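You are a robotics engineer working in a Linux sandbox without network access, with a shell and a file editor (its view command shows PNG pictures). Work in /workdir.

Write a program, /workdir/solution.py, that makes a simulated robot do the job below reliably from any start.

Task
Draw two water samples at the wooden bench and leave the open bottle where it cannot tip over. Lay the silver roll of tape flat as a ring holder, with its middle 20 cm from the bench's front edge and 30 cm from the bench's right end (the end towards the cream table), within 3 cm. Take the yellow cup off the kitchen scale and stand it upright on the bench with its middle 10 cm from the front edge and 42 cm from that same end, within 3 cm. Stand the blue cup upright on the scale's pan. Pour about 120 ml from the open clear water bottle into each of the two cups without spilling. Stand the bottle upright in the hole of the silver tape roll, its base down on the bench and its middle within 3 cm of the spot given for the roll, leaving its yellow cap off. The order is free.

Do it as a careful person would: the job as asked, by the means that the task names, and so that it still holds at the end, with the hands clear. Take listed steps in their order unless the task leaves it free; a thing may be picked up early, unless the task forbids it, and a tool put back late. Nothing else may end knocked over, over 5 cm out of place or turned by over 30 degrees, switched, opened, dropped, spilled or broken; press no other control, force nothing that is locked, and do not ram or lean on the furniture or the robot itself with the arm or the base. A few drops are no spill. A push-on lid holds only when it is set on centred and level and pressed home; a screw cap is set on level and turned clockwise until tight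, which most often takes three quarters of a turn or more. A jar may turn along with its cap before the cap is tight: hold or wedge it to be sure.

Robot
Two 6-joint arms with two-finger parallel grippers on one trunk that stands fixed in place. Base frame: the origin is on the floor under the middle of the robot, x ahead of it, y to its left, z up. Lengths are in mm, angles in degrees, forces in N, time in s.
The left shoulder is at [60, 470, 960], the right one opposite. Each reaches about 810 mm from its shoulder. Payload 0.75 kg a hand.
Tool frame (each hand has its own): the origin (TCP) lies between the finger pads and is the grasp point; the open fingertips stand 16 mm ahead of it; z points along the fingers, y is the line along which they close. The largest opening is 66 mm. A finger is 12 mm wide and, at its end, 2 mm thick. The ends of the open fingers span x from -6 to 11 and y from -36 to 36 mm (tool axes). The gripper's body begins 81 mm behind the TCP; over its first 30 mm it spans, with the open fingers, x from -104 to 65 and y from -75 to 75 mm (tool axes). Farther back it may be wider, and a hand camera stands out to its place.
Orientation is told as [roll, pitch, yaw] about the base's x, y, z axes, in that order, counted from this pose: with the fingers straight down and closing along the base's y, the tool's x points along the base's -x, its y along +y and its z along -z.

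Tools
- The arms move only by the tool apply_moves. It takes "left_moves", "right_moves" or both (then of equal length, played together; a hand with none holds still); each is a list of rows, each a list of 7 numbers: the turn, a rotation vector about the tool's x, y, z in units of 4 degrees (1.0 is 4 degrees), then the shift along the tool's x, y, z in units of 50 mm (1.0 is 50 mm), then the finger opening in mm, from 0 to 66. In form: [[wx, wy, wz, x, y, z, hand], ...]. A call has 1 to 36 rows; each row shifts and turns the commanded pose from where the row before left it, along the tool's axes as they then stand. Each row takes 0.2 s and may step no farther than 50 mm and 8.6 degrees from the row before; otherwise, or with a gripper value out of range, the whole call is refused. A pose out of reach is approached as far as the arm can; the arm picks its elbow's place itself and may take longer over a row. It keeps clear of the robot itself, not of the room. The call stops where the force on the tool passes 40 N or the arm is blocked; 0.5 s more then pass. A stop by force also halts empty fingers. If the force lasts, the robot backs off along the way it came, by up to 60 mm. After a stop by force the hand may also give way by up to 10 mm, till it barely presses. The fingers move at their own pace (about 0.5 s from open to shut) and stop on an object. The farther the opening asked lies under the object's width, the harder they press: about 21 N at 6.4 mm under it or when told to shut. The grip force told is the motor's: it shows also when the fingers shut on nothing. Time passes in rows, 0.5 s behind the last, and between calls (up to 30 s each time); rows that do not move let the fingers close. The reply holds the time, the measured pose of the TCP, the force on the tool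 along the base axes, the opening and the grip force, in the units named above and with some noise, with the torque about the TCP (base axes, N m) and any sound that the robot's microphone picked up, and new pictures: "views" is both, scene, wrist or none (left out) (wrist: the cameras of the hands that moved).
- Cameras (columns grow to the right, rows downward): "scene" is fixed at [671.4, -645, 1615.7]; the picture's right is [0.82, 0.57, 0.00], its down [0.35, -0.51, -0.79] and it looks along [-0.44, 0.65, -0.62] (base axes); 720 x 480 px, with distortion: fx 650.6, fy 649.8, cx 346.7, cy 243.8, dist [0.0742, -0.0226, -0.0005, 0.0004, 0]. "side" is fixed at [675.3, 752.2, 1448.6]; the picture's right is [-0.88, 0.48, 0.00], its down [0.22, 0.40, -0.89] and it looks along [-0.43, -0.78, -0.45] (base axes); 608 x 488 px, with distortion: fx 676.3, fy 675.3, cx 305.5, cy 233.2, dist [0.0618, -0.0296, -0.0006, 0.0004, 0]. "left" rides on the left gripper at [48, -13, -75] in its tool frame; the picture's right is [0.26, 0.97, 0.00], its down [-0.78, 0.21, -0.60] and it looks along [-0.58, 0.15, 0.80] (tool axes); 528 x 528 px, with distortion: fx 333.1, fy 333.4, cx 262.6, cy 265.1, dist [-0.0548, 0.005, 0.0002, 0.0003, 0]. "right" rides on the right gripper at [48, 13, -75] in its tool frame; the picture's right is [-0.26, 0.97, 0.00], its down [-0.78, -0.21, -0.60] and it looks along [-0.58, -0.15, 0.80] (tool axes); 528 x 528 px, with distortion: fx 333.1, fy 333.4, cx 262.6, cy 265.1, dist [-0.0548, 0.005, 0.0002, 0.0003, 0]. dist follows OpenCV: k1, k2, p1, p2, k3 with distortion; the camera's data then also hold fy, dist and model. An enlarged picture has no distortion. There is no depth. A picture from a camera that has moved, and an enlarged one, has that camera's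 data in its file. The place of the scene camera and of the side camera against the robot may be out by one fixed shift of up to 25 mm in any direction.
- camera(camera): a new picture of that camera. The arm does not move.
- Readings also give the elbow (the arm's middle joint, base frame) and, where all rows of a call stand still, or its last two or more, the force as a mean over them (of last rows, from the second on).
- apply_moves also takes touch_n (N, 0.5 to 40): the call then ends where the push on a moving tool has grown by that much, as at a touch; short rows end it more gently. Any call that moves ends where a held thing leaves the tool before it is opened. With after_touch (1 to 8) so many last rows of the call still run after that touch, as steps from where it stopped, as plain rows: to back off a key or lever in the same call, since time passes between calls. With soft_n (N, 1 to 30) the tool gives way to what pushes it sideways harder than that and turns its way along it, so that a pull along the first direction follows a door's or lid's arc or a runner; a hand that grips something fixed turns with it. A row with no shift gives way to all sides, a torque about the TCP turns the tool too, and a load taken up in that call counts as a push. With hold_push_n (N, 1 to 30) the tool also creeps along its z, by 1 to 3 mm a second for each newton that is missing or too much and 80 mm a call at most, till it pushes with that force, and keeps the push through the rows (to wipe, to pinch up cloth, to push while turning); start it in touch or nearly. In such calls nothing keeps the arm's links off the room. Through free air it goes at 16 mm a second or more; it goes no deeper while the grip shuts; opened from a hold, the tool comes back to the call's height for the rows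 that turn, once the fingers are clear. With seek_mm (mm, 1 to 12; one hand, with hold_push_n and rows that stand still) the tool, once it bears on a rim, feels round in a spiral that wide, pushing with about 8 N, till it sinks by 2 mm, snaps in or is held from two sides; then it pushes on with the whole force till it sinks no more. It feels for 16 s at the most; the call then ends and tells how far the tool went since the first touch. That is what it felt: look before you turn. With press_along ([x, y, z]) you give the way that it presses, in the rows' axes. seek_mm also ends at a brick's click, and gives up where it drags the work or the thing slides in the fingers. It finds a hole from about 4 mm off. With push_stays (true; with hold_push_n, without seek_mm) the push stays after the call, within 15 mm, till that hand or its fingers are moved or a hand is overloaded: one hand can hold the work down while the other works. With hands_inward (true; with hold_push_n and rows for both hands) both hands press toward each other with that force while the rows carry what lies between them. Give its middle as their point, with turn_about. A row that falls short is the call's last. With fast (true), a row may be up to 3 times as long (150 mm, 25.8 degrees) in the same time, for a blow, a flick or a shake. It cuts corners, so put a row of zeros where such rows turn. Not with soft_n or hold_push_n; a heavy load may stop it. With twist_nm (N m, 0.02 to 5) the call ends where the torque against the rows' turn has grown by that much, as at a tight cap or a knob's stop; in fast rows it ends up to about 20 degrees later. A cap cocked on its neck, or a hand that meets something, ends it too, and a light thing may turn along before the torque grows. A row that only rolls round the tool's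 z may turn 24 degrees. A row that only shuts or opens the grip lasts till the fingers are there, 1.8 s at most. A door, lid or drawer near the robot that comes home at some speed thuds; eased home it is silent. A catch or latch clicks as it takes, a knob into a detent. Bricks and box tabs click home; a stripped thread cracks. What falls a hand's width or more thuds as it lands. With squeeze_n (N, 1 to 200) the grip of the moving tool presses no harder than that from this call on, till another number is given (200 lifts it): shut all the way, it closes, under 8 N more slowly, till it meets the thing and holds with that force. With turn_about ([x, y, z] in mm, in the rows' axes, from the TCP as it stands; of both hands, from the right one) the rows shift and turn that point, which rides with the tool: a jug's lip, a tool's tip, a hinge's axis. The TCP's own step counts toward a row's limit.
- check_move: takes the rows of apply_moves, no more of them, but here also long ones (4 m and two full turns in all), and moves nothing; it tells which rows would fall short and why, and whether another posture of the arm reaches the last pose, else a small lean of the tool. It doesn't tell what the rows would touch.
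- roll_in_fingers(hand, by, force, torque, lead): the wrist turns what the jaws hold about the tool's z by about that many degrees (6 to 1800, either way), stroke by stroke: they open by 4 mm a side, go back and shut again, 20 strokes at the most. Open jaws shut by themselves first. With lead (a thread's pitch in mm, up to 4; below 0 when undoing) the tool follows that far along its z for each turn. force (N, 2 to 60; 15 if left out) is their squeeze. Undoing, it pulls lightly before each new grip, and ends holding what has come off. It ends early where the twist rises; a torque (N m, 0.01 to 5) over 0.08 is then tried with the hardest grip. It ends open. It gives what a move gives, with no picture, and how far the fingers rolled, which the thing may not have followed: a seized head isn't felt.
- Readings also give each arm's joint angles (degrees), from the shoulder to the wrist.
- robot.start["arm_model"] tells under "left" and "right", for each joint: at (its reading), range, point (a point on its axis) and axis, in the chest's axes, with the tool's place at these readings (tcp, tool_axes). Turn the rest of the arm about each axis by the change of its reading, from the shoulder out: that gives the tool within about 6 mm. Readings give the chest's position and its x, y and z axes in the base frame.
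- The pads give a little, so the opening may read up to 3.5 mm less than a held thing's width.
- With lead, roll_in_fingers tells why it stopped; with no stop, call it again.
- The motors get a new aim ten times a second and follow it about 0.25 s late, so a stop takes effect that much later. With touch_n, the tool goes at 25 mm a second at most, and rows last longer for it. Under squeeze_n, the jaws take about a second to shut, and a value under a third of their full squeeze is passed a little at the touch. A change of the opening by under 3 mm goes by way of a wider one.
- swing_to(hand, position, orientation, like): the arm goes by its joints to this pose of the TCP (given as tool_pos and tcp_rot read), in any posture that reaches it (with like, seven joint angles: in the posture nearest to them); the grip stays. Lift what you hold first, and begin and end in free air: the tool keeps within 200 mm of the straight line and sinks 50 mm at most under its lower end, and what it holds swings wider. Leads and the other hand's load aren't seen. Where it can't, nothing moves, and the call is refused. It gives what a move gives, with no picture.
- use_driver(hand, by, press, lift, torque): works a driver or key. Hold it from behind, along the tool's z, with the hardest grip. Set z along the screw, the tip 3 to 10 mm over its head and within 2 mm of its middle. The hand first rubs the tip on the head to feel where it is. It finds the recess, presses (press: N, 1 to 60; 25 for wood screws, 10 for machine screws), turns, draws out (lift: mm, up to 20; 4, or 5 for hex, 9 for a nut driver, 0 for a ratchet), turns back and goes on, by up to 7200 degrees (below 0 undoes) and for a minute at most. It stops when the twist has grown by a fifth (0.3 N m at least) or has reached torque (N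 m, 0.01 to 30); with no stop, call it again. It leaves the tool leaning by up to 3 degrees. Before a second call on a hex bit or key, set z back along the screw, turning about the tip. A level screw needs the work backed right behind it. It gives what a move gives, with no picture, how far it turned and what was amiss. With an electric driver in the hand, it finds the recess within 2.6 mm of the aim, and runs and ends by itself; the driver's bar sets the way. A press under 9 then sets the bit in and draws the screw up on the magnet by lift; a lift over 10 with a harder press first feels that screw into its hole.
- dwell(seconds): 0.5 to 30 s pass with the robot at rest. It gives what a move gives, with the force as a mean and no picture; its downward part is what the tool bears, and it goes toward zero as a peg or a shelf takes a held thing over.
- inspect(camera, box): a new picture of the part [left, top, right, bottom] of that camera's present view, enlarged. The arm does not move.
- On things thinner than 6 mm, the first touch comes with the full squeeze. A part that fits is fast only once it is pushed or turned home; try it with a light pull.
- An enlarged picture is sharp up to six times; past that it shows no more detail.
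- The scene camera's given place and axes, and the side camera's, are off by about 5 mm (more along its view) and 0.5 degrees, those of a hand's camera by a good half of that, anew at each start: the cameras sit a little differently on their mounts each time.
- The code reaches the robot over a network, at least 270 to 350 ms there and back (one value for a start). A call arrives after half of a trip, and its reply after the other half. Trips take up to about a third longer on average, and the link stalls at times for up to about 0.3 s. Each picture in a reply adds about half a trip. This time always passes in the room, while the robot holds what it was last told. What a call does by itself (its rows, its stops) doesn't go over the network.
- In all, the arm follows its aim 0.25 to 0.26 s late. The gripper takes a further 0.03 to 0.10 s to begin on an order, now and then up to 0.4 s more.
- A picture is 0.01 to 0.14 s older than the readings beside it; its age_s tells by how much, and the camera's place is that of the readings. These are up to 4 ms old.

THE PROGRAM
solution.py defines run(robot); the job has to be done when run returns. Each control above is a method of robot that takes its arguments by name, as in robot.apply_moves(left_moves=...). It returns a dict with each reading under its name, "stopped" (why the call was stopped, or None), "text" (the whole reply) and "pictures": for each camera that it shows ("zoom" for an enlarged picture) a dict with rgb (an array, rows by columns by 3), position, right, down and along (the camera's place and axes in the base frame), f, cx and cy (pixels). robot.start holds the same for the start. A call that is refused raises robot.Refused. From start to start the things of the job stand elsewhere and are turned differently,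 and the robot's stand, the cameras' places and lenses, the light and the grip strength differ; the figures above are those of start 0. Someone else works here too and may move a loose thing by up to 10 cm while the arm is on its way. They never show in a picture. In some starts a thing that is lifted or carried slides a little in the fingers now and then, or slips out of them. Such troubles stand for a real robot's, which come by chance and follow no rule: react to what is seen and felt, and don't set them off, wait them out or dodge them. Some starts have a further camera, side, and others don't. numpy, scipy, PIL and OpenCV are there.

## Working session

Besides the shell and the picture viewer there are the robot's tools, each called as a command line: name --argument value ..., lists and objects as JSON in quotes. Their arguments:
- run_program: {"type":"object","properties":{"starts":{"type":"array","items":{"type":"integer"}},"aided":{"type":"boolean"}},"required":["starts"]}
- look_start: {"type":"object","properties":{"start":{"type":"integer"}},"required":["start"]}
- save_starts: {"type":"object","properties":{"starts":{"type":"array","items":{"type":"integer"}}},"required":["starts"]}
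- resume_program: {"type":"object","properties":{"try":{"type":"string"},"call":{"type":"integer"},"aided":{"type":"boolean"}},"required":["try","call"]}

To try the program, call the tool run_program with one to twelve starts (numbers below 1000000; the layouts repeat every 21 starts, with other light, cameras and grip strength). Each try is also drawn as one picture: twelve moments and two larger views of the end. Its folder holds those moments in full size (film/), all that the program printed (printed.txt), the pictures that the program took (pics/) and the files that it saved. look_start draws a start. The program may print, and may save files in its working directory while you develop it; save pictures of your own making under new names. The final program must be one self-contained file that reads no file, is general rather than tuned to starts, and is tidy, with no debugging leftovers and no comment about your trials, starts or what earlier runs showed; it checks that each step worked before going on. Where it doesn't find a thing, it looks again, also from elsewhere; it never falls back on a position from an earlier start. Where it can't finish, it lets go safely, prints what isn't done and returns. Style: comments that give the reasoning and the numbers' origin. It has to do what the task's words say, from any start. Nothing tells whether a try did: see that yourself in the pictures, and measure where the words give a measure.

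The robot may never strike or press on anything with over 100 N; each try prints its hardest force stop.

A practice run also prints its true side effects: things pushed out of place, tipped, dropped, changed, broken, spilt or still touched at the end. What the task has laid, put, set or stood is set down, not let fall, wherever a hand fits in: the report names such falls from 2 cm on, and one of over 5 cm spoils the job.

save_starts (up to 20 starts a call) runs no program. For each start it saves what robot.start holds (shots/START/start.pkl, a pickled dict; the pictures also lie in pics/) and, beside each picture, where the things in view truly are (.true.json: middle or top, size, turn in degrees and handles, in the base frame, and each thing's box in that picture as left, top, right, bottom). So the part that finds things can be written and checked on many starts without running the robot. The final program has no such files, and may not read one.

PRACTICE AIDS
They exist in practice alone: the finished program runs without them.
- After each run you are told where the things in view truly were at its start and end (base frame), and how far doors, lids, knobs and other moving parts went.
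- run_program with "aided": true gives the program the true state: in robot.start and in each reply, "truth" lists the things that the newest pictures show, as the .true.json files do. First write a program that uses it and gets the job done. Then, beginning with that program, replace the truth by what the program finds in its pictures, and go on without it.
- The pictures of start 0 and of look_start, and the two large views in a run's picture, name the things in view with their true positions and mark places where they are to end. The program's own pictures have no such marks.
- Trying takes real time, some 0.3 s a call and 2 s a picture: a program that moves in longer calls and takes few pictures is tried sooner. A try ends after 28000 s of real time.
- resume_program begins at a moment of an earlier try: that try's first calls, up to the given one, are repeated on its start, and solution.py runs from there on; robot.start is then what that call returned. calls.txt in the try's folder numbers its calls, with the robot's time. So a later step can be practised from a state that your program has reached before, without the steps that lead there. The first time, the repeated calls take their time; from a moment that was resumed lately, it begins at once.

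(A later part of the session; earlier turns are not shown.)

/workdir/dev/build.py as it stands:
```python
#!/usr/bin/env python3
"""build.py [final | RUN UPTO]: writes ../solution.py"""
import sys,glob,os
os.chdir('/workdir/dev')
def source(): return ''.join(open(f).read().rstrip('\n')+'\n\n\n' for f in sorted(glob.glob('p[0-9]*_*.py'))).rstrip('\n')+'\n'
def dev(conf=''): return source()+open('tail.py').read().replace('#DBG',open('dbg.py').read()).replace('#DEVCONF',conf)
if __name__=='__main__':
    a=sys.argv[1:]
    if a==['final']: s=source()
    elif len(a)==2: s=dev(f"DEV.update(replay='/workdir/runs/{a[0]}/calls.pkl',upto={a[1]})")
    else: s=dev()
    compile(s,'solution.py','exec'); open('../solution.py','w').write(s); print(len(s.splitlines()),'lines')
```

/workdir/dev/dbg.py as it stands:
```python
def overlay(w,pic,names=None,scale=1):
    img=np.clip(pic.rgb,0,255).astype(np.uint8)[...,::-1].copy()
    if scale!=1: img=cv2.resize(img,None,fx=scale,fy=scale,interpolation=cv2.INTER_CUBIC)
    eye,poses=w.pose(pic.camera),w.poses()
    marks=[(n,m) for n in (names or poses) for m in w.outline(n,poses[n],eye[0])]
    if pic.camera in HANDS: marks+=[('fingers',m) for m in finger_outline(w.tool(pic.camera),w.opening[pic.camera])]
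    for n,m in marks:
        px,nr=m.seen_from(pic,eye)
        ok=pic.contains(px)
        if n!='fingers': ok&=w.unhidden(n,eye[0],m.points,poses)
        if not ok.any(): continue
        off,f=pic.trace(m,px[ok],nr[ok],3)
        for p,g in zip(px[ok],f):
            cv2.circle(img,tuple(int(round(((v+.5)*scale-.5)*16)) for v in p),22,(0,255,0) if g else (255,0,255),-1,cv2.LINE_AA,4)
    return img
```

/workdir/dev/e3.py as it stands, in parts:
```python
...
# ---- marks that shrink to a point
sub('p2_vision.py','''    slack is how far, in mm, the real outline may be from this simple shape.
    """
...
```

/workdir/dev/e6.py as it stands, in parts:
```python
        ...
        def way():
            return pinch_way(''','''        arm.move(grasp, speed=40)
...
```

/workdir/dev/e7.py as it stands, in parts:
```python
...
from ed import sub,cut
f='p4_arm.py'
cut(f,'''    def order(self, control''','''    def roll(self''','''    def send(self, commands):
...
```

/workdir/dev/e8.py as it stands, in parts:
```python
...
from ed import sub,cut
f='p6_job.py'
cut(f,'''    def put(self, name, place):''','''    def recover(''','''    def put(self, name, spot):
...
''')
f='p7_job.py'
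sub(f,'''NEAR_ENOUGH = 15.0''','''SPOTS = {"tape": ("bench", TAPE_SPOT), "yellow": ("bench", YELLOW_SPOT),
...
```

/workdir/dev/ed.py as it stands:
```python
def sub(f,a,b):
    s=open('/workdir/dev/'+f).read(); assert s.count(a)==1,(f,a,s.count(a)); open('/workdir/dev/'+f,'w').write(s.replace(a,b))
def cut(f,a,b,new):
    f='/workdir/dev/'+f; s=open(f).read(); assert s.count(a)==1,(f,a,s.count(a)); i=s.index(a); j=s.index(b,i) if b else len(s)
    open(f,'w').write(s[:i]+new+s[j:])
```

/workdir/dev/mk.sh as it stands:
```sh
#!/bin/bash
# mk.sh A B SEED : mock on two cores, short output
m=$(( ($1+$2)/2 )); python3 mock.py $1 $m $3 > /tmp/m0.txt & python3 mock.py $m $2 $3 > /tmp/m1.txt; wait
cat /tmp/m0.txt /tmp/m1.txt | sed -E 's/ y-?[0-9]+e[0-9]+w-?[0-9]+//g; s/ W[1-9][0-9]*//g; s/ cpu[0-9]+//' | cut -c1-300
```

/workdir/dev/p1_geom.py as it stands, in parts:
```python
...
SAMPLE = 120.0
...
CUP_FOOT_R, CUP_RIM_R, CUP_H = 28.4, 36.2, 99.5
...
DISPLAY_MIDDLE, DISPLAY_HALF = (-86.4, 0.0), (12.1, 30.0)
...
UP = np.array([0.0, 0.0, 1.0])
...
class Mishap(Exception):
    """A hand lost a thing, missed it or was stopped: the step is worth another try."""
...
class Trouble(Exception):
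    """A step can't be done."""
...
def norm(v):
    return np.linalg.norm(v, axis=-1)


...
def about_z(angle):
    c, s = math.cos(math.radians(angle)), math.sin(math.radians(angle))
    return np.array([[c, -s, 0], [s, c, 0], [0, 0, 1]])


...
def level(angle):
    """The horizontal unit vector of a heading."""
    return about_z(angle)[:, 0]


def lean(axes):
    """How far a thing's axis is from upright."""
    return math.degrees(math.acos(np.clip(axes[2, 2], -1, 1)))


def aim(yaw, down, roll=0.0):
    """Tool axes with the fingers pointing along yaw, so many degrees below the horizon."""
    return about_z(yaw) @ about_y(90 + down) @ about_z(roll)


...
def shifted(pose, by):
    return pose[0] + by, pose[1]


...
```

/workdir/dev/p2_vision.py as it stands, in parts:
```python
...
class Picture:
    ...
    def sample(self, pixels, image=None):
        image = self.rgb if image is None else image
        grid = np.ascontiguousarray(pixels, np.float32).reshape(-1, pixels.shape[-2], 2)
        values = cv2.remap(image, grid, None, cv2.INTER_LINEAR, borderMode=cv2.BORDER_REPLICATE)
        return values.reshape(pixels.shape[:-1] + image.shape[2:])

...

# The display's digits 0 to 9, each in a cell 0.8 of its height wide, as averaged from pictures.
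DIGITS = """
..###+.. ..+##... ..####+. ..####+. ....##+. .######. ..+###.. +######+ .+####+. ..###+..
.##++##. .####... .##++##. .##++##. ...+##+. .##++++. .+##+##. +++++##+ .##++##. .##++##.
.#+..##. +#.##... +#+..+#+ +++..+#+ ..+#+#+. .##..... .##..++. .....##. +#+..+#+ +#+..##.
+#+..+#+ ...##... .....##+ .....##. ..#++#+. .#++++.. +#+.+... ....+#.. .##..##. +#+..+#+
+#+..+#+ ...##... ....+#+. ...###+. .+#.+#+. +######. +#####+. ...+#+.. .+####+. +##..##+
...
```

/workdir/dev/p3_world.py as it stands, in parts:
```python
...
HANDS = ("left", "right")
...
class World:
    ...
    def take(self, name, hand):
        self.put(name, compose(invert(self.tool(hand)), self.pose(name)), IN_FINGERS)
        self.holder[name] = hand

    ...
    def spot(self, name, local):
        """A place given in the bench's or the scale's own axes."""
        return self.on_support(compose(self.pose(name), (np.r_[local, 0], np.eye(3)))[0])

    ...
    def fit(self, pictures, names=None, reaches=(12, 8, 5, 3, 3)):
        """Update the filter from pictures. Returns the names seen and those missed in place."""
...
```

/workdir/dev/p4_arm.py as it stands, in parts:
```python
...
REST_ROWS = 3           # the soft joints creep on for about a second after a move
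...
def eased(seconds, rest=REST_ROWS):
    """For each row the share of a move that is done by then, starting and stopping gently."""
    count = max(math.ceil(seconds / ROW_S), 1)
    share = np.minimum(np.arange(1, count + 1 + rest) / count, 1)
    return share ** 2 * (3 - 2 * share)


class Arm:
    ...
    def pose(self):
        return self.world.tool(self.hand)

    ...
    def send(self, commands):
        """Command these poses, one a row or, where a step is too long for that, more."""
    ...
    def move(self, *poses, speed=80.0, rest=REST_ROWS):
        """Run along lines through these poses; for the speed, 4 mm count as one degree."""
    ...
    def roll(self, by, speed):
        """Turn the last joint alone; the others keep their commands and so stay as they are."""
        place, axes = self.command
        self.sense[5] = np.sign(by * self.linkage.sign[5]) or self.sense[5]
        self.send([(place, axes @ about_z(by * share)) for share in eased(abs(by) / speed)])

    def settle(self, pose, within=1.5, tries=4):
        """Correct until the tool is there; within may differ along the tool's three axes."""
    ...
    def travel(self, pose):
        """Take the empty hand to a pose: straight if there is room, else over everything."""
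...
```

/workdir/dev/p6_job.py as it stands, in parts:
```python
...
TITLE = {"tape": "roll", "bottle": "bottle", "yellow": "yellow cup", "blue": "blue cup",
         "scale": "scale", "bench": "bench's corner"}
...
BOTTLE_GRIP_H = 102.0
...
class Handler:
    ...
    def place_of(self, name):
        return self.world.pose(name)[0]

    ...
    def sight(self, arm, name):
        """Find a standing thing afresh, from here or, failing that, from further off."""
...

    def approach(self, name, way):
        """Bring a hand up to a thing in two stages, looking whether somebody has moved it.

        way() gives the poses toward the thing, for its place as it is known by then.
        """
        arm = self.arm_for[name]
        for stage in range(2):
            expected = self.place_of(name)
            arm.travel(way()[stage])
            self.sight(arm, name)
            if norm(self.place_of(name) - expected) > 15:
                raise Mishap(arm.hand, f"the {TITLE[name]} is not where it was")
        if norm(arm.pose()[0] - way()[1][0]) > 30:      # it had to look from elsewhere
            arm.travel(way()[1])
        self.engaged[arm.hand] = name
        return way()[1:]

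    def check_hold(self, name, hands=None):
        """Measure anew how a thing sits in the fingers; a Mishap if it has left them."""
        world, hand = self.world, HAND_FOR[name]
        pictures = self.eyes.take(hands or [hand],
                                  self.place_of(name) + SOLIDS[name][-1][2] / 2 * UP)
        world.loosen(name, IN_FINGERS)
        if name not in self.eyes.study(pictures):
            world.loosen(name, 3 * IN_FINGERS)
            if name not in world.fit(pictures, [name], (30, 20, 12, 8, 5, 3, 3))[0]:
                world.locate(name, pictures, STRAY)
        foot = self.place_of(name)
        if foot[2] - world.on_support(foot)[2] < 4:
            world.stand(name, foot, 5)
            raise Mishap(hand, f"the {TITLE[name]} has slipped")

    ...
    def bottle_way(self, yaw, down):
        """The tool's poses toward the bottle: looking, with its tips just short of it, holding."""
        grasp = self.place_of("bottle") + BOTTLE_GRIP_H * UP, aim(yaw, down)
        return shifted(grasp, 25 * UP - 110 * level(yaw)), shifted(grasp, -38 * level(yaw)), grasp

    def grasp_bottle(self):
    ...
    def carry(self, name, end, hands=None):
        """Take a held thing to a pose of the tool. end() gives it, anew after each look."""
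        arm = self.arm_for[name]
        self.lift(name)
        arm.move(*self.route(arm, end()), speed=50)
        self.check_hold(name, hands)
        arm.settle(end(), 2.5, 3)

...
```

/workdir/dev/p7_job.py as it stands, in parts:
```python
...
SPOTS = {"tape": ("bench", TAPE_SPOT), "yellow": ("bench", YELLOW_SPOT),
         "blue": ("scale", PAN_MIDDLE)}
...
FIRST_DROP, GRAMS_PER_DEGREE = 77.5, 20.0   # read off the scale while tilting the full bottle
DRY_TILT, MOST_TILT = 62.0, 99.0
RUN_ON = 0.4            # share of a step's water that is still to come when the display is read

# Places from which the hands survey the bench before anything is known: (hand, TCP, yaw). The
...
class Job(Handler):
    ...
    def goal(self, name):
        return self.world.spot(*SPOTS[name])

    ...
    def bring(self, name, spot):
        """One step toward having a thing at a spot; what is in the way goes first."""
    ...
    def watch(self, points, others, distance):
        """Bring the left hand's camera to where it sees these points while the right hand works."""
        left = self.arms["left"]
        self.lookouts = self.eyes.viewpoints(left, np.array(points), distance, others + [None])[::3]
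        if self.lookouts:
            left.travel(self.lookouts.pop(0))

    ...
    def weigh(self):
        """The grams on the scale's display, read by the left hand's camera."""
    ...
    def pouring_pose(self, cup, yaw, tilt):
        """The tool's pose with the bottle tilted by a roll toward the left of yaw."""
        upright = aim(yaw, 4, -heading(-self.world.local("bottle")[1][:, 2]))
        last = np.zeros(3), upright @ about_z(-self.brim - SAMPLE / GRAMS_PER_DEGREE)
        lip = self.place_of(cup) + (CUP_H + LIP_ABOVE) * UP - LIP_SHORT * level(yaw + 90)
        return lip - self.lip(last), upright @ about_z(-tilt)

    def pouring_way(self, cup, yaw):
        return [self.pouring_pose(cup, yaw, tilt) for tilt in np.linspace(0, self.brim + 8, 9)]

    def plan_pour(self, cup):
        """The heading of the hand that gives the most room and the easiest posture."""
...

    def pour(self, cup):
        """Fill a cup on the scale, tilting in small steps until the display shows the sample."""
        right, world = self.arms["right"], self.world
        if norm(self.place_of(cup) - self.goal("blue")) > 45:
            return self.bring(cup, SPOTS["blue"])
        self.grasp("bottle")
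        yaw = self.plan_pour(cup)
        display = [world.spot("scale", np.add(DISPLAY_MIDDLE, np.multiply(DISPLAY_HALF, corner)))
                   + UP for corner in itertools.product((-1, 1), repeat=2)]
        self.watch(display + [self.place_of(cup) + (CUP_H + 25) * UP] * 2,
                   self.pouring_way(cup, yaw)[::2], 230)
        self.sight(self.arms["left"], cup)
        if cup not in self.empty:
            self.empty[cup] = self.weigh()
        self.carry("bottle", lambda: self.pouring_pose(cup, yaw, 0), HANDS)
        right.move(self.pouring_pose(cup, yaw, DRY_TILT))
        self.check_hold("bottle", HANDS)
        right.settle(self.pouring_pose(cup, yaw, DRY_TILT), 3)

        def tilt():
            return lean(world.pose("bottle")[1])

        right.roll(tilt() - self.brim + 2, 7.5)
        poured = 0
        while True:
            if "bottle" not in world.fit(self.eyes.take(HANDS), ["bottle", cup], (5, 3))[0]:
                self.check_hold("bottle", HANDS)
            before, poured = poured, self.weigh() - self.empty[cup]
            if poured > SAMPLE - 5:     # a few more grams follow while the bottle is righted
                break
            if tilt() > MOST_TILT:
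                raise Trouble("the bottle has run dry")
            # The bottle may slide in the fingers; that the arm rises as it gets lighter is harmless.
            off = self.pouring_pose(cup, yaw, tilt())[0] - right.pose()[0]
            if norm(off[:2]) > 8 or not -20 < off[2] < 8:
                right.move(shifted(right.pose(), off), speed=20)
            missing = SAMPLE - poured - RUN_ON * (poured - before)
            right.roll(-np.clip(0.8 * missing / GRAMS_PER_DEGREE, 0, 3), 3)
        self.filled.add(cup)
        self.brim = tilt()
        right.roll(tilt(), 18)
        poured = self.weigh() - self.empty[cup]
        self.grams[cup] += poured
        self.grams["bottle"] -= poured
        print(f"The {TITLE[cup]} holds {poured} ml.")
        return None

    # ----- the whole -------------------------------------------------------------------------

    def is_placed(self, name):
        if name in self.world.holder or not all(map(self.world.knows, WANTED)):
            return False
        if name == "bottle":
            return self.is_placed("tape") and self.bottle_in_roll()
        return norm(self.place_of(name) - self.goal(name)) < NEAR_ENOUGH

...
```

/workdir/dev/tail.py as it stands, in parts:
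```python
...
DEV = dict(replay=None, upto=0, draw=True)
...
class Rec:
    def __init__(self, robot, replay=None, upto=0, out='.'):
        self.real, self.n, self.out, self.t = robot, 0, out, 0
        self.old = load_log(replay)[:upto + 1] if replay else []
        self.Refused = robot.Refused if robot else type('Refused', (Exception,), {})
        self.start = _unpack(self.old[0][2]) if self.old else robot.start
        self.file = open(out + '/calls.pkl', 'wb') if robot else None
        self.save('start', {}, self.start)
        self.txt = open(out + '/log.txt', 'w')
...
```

```bash
cd /workdir/dev; cat > /tmp/e.py <<'EOF'
from ed import sub, cut
# pouring
sub('p7_job.py','''RUN_ON = 0.4            # share of a step's water that is still to come when the display is read
''','''# Water goes on running after the display is read: these shares of the last gain are still to
# come if the bottle stays as it is, and if it is righted at once.
RUN_ON, RUN_ON_RIGHTED = 0.55, 0.15
''')
cut('p7_job.py','    def pour(self, cup):','    # ----- the whole','''    def pour(self, cup):
        """Fill a cup on the scale, tilting in small steps until the display shows the sample."""
        right, world = self.arms["right"], self.world
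        if norm(self.place_of(cup) - self.goal("blue")) > 45:     # not wholly on the pan
            self.bring(cup, SPOTS["blue"])
            return
        self.grasp("bottle")
        yaw, planned = self.plan_pour(cup), self.place_of(cup)

        def over_cup(tilt):
            self.check_place(cup, planned, "right")
            return self.pouring_pose(cup, yaw, tilt)

        def tilt():
            return lean(world.pose("bottle")[1])

        display = [world.spot("scale", np.add(DISPLAY_MIDDLE, np.multiply(DISPLAY_HALF, corner)))
                   + UP for corner in itertools.product((-1, 1), repeat=2)]
        self.watch(display + [planned + (CUP_H + 25) * UP] * 2,
                   self.pouring_way(cup, yaw)[::2], 230)
        self.sight(self.arms["left"], cup)
        self.check_place(cup, planned, "right")
        if cup not in self.empty:
            self.empty[cup] = self.weigh()
        self.carry("bottle", lambda: over_cup(0), HANDS)
        right.move(over_cup(DRY_TILT))
        self.check_hold("bottle", HANDS)
        right.settle(over_cup(DRY_TILT), 3)
        right.roll(tilt() - self.brim + 2, 7.5)
        poured = 0
        while True:
            seen, missed = world.fit(self.eyes.take(HANDS), ["bottle", cup], (5, 3))
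            if missed or "bottle" not in seen:
                self.check_hold("bottle", HANDS)
            # The bottle may slide in the fingers. That the arm rises as it gets lighter is harmless.
            off = over_cup(tilt())[0] - right.pose()[0]
            gain = self.weigh() - self.empty[cup] - poured
            poured += gain
            if poured + RUN_ON_RIGHTED * gain > SAMPLE - 4:
                break
            if tilt() > MOST_TILT:
                raise Trouble("the bottle has run dry")
            if norm(off[:2]) > 8 or not -20 < off[2] < 8:
                right.move(shifted(right.pose(), off), speed=20)
            missing = SAMPLE - poured - RUN_ON * gain
            right.roll(-np.clip(0.8 * missing / GRAMS_PER_DEGREE, 0, 3), 3)
        self.filled.add(cup)
        self.brim = tilt()
        right.roll(tilt(), 18)
        poured = self.weigh() - self.empty[cup]
        self.grams[cup] += poured
        self.grams["bottle"] -= poured
        print(f"The {TITLE[cup]} holds {poured} ml.")

''')
sub('p4_arm.py','''        self.send([(place, axes @ about_z(by * share)) for share in eased(abs(by) / speed)])''',
'''        self.send([(place, axes @ about_z(by * share))
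                   for share in eased(abs(by) / speed, 2 * REST_ROWS)])''')
cut('p6_job.py','    def approach(self, name, way):','    def check_hold(','''    def check_place(self, name, expected, hand):
        """A Mishap for this hand if a thing has been found away from where it was expected."""
        if norm(self.place_of(name) - expected) > 15:
            raise Mishap(hand, f"the {TITLE[name]} is not where it was")

    def approach(self, name, way):
        """Bring a hand up to a thing in stages, looking whether somebody has moved it.

        way() gives the poses toward the thing, for its place as it is known by then. The last
        two are returned: the one that the hand has reached, and the grasp.
        """
        arm = self.arm_for[name]
        for stage in range(len(way()) - 1):
            expected = self.place_of(name)
            arm.travel(way()[stage])
            self.sight(arm, name)
            self.check_place(name, expected, arm.hand)
        if norm(arm.pose()[0] - way()[-2][0]) > 30:     # it had to look from elsewhere
            arm.travel(way()[-2])
        self.engaged[arm.hand] = name
        return way()[-2:]

''')
sub('p6_job.py','''        """The tool's poses toward the bottle: looking, with its tips just short of it, holding."""
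        grasp = self.place_of("bottle") + BOTTLE_GRIP_H * UP, aim(yaw, down)
        return shifted(grasp, 25 * UP - 110 * level(yaw)), shifted(grasp, -38 * level(yaw)), grasp
''','''        """The tool's poses toward the bottle: two to look from, tips just short of it, holding."""
        grasp = self.place_of("bottle") + BOTTLE_GRIP_H * UP, aim(yaw, down)
        return [shifted(grasp, up * UP - back * level(yaw))
                for back, up in ((110, 25), (72, 12), (38, 0), (0, 0))]
''')
sub('p2_vision.py','''any(1)




# The display''','''any(1)


# The display''')
EOF
python3 /tmp/e.py; python3 build.py; ./mk.sh 0 21 | cut -c1-200
```

```text
1940 lines
0 [ 298. -450.]  |tape -1,88,43 |pour Sr |holster |yellow 1,66,-39 |blue 1,66,-54 |pour |holster |withdraw Sr {} 207s 92c
1 [ 298. -450.]  |tape -1,88,44 |pour Sr |holster |yellow 1,66,-39 |blue 1,66,-54 |pour |holster |withdraw Sr {} 207s 91c
2 [ 248. -550.]  |tape -1,88,32 |pour Sr |holster W0 |yellow 1,42,-49 |blue 1,58,-64 |pour |holster |withdraw Sr {} 205s 92c
3 [ 248. -500.]  |tape -1,88,47 |pour Sr |holster |yellow 1,58,-46 |blue 1,66,-62 |pour |holster |withdraw {} 202s 88c
4 [ 248. -500.]  |tape -1,88,48 |pour Sr |holster |yellow 1,58,-46 |blue 1,66,-62 |pour |holster |withdraw {} 201s 88c
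5 [ 298. -450.]  |tape -1,88,43 |pour Sr |holster |yellow 1,66,-39 |blue 1,66,-54 |pour |holster |withdraw Sr {} 207s 92c
6 [ 298. -500.]  |tape -1,88,38 |pour Sr |holster |yellow -1,50,-42 |blue 1,58,-58 |pour |holster |withdraw Sr {} 205s 91c
7 [ 298. -500.]  |tape -1,88,36 |pour Sr |holster |yellow -1,50,-42 |blue 1,58,-58 |pour |holster |withdraw Sr {} 205s 92c
8 [ 248. -450.]  |tape -1,88,53 |pour Sr |holster |yellow 1,66,-42 |blue 1,75,-58 |pour |holster |withdraw Sr {} 209s 93c
9 [ 248. -500.]  |tape -1,88,44 |pour Sr |holster |yellow 1,58,-46 |blue 1,66,-62 |pour |holster |withdraw {} 202s 89c
10 [ 298. -450.]  |tape -1,88,45 |pour Sr |holster |yellow 1,66,-39 |blue 1,66,-54 |pour |holster |withdraw Sr {} 209s 92c
11 [ 298. -500.]  |tape -1,88,39 |pour Sr |holster |yellow 1,50,-42 |blue 1,58,-58 |pour |holster |withdraw Sr {} 207s 92c
12 [ 248. -450.]  |tape -1,88,43 |pour Sr |holster |yellow 1,66,-42 |blue 1,75,-59 |pour |holster |withdraw Sr {} 206s 93c
13 [ 248. -500.]  |tape -1,88,46 |pour Sr |holster |yellow 1,58,-46 |blue 1,66,-63 |pour |holster |withdraw {} 200s 88c
14 [ 248. -500.]  |tape -1,88,42 |pour Sr |holster |yellow 1,58,-46 |blue 1,66,-63 |pour |holster |withdraw {} 205s 89c
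15 [ 298. -450.]  |tape -1,88,44 |pour Sr |holster |yellow 1,66,-39 |blue 1,66,-52 |pour |holster |withdraw Sr {} 204s 91c
16 [ 298. -450.]  |tape -1,88,48 |pour Sr |holster |yellow 1,66,-39 |blue 1,66,-52 |pour |holster |withdraw Sr {} 206s 92c
17 [ 298. -500.]  |tape -1,88,39 |pour Sr |holster |yellow -1,50,-42 |blue 1,58,-58 |pour |holster |withdraw Sr {} 204s 92c
18 [ 248. -450.]  |tape -1,88,49 |pour Sr |holster |yellow 1,66,-42 |blue 1,75,-58 |pour |holster |withdraw Sr {} 210s 93c
19 [ 248. -450.]  |tape -1,88,48 |pour Sr |holster |yellow 1,66,-42 |blue 1,75,-59 |pour |holster |withdraw Sr {} 209s 93c
20 [ 298. -450.]  |tape -1,88,43 |pour Sr |holster |yellow 1,66,-39 |blue 1,66,-53 |pour |holster |withdraw Sr {} 208s 92cTraceback (most recent call last):
  File "/tmp/e.py", line 1, in <module>
    from ed import sub, cut
ModuleNotFoundError: No module named 'ed'
```

save_starts --starts '[100,101,102,103,104,1005,1006,1007,20008,20009,300010,300011,500012,700013,900014,999999]'

```text
shots/100: start.pkl, pics/000_scene.true.json, pics/000_right.true.json, pics/000_left.true.json, pics/000_side.true.json
shots/101: start.pkl, pics/000_scene.true.json, pics/000_right.true.json, pics/000_left.true.json, pics/000_side.true.json
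shots/102: start.pkl, pics/000_scene.true.json, pics/000_right.true.json, pics/000_left.true.json, pics/000_side.true.json
shots/103: start.pkl, pics/000_scene.true.json, pics/000_right.true.json, pics/000_left.true.json, pics/000_side.true.json
shots/104: start.pkl, pics/000_scene.true.json, pics/000_right.true.json, pics/000_left.true.json, pics/000_side.true.json
shots/1005: start.pkl, pics/000_scene.true.json, pics/000_right.true.json, pics/000_left.true.json, pics/000_side.true.json
shots/1006: start.pkl, pics/000_scene.true.json, pics/000_right.true.json, pics/000_left.true.json, pics/000_side.true.json
shots/1007: start.pkl, pics/000_scene.true.json, pics/000_right.true.json, pics/000_left.true.json, pics/000_side.true.json
shots/20008: start.pkl, pics/000_scene.true.json, pics/000_right.true.json, pics/000_left.true.json, pics/000_side.true.json
shots/20009: start.pkl, pics/000_scene.true.json, pics/000_right.true.json, pics/000_left.true.json, pics/000_side.true.json
shots/300010: start.pkl, pics/000_scene.true.json, pics/000_right.true.json, pics/000_left.true.json, pics/000_side.true.json
shots/300011: start.pkl, pics/000_scene.true.json, pics/000_right.true.json, pics/000_left.true.json, pics/000_side.true.json
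shots/500012: start.pkl, pics/000_scene.true.json, pics/000_right.true.json, pics/000_left.true.json, pics/000_side.true.json
shots/700013: start.pkl, pics/000_scene.true.json, pics/000_right.true.json, pics/000_left.true.json, pics/000_side.true.json
shots/900014: start.pkl, pics/000_scene.true.json, pics/000_right.true.json, pics/000_left.true.json, pics/000_side.true.json
shots/999999: start.pkl, pics/000_scene.true.json, pics/000_right.true.json, pics/000_left.true.json, pics/000_side.true.json
```

```bash
cd /workdir/dev; PYTHONPATH=. python3 /tmp/e.py && python3 build.py && ./mk.sh 0 21 | cut -c1-200 | awk '{print $1, $(NF-2), $(NF-1), $NF, ($0 ~ /TROUBLE|Trace|Going/ ? $0 : "")}' | tr '\n' ';'; cat t_init.py | head -60; cat ../shots/0/pics/000_scene.true.json | head -c 1500
```

```text
1954 lines
0 {} 216s 93c ;1 {} 216s 92c ;2 {} 218s 93c ;3 {} 209s 90c ;4 {} 214s 89c ;5 {} 214s 93c ;6 {} 214s 93c ;7 {} 214s 92c ;8 {} 215s 93c ;9 {} 210s 90c ;10 {} 216s 93c ;11 {} 216s 92c ;12 {} 217s 94c ;13 {} 212s 89c ;14 {} 214s 91c ;15 {} 214s 92c ;16 {} 218s 93c ;17 {} 218s 94c ;18 {} 218s 94c ;19 {} 218s 94c ;20 {} 216s 93c ;import sys,pickle,json,time
exec(open('p1_geom.py').read()+open('p2_vision.py').read()+open('p3_world.py').read())
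np.set_printoptions(precision=1,suppress=True,linewidth=200)
def truth(s):
    T=json.load(open(f'/workdir/shots/{s%21}/pics/000_scene.true.json'))['things']; o={}
    for t in T:
        n={'duct tape':'tape','full water bottle':'bottle'}.get(t['name'])
        if t['name']=='plastic cup': n='blue' if t['centre'][2]<960 else 'yellow'
        if n: o[n]=np.array([*t['centre'][:2],t['foot_top_z'][0]])
    o['scale']=o['yellow']+[2,0,-18]; o['bench']=o['yellow']-[200,570,18]; return o
if __name__=='__main__':
  for s in range(int(sys.argv[1]),int(sys.argv[2])):
    st=pickle.load(open(f'/workdir/shots/{s}/start.pkl','rb')); T=truth(s); t0=time.time()
    for cam in('scene','side'):
        w=World(st); pic=w.picture(cam,st['pictures'][cam]); o=[]
        for n in('yellow','blue','tape','bottle'):
            sc,p=w.search(n,[pic],(450,-50),(260,400),6,height=918 if n=='yellow' else None); e=norm(p[0]-T[n]); o.append(f"{n} {sc:.2f} {e:3.0f}"+('!' if e>45 else ' '))
            if sc>.3: w.put(n,p,STANDING)
        if w.knows('yellow'):
            sc,p=w.search('scale',[pic],w.pose('yellow')[0],80,6,range(-90,91,6),900); e=norm(p[0]-T['scale']); o.append(f"scale {sc:.2f} {e:3.0f} y{heading(p[1][:,0]):.0f}"+('!' if e>45 else ' '))
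        print(s,cam[:2],' '.join(o),f'{time.time()-t0:.0f}s')
{"time_s": 0.0, "things": [{"name": "duct tape", "centre": [395.0, -160.0, 924.0], "size": [115.0, 115.0, 48.0], "yaw": -2.0, "tilt": 0, "foot_top_z": [900.0, 948.0], "box": [326, 352, 417, 448]}, {"name": "side bench top", "top": [623.0, 300.0, 900.0], "size": [1488.0, 638.0], "yaw": -90.0}, {"name": "plastic cup", "centre": [498.0, 120.0, 968.0], "size": [74.0, 72.0, 100.0], "yaw": -90.0, "tilt": 0, "foot_top_z": [918.0, 1018.0], "box": [508, 242, 567, 314]}, {"name": "plastic cup", "centre": [340.0, 90.0, 950.0], "size": [74.0, 72.0, 100.0], "yaw": -90.0, "tilt": 0, "foot_top_z": [900.0, 1000.0], "box": [405, 226, 454, 301]}, {"name": "kitchen scale pan", "top": [518.0, 120.0, 918.0], "size": [146.0, 140.0], "yaw": -90.0}, {"name": "full water bottle", "centre": [539.0, -36.0, 1006.0], "size": [64.0, 64.0, 213.0], "yaw": 60.0, "tilt": 0, "foot_top_z": [900.0, 1113.0], "box": [487, 270, 555, 415]}, {"name": "force gauge power button", "centre": [363.0, 441.0, 942.0], "handles": [[363.0, 441.0, 945.0]], "moves": "slides", "axis": [0.0, 0.0, -1.0], "now": -0.0, "shut_open": [0.0, 2.0], "box": [521, 173, 530, 179]}, {"name": "force gauge zero button", "centre": [367.0, 391.0, 942.0], "handles": [[367.0, 391.0, 945.0]], "moves": "slides", "axis": [0.0, 0.0, -1.0], "now": -0.0, "shut_open": [0.0, 2.0], "box": [512, 184, 522, 191]}, {"name": "force gauge anvil", "centre": [456.0, 423.0, 961.0], "handles": [[456.0, 423.0, 967.0]], "moves": "slides", "axis": [0.0, 0.0, -1.0], "now"
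```

```bash
cd /workdir/dev; python3 - <<'EOF'
from ed import sub
sub('tail.py',"        self.file = open(out + '/calls.pkl'","        if DEV.get('noside'): self.start = dict(self.start, pictures={c: d for c, d in self.start['pictures'].items() if c != 'side'})\n        self.file = open(out + '/calls.pkl'")
sub('build.py',"    elif len(a)==2:","    elif a==['noside']: s=dev('DEV.update(noside=True)')\n    elif len(a)==2:")
EOF
python3 build.py noside
```

```text
1955 lines
```

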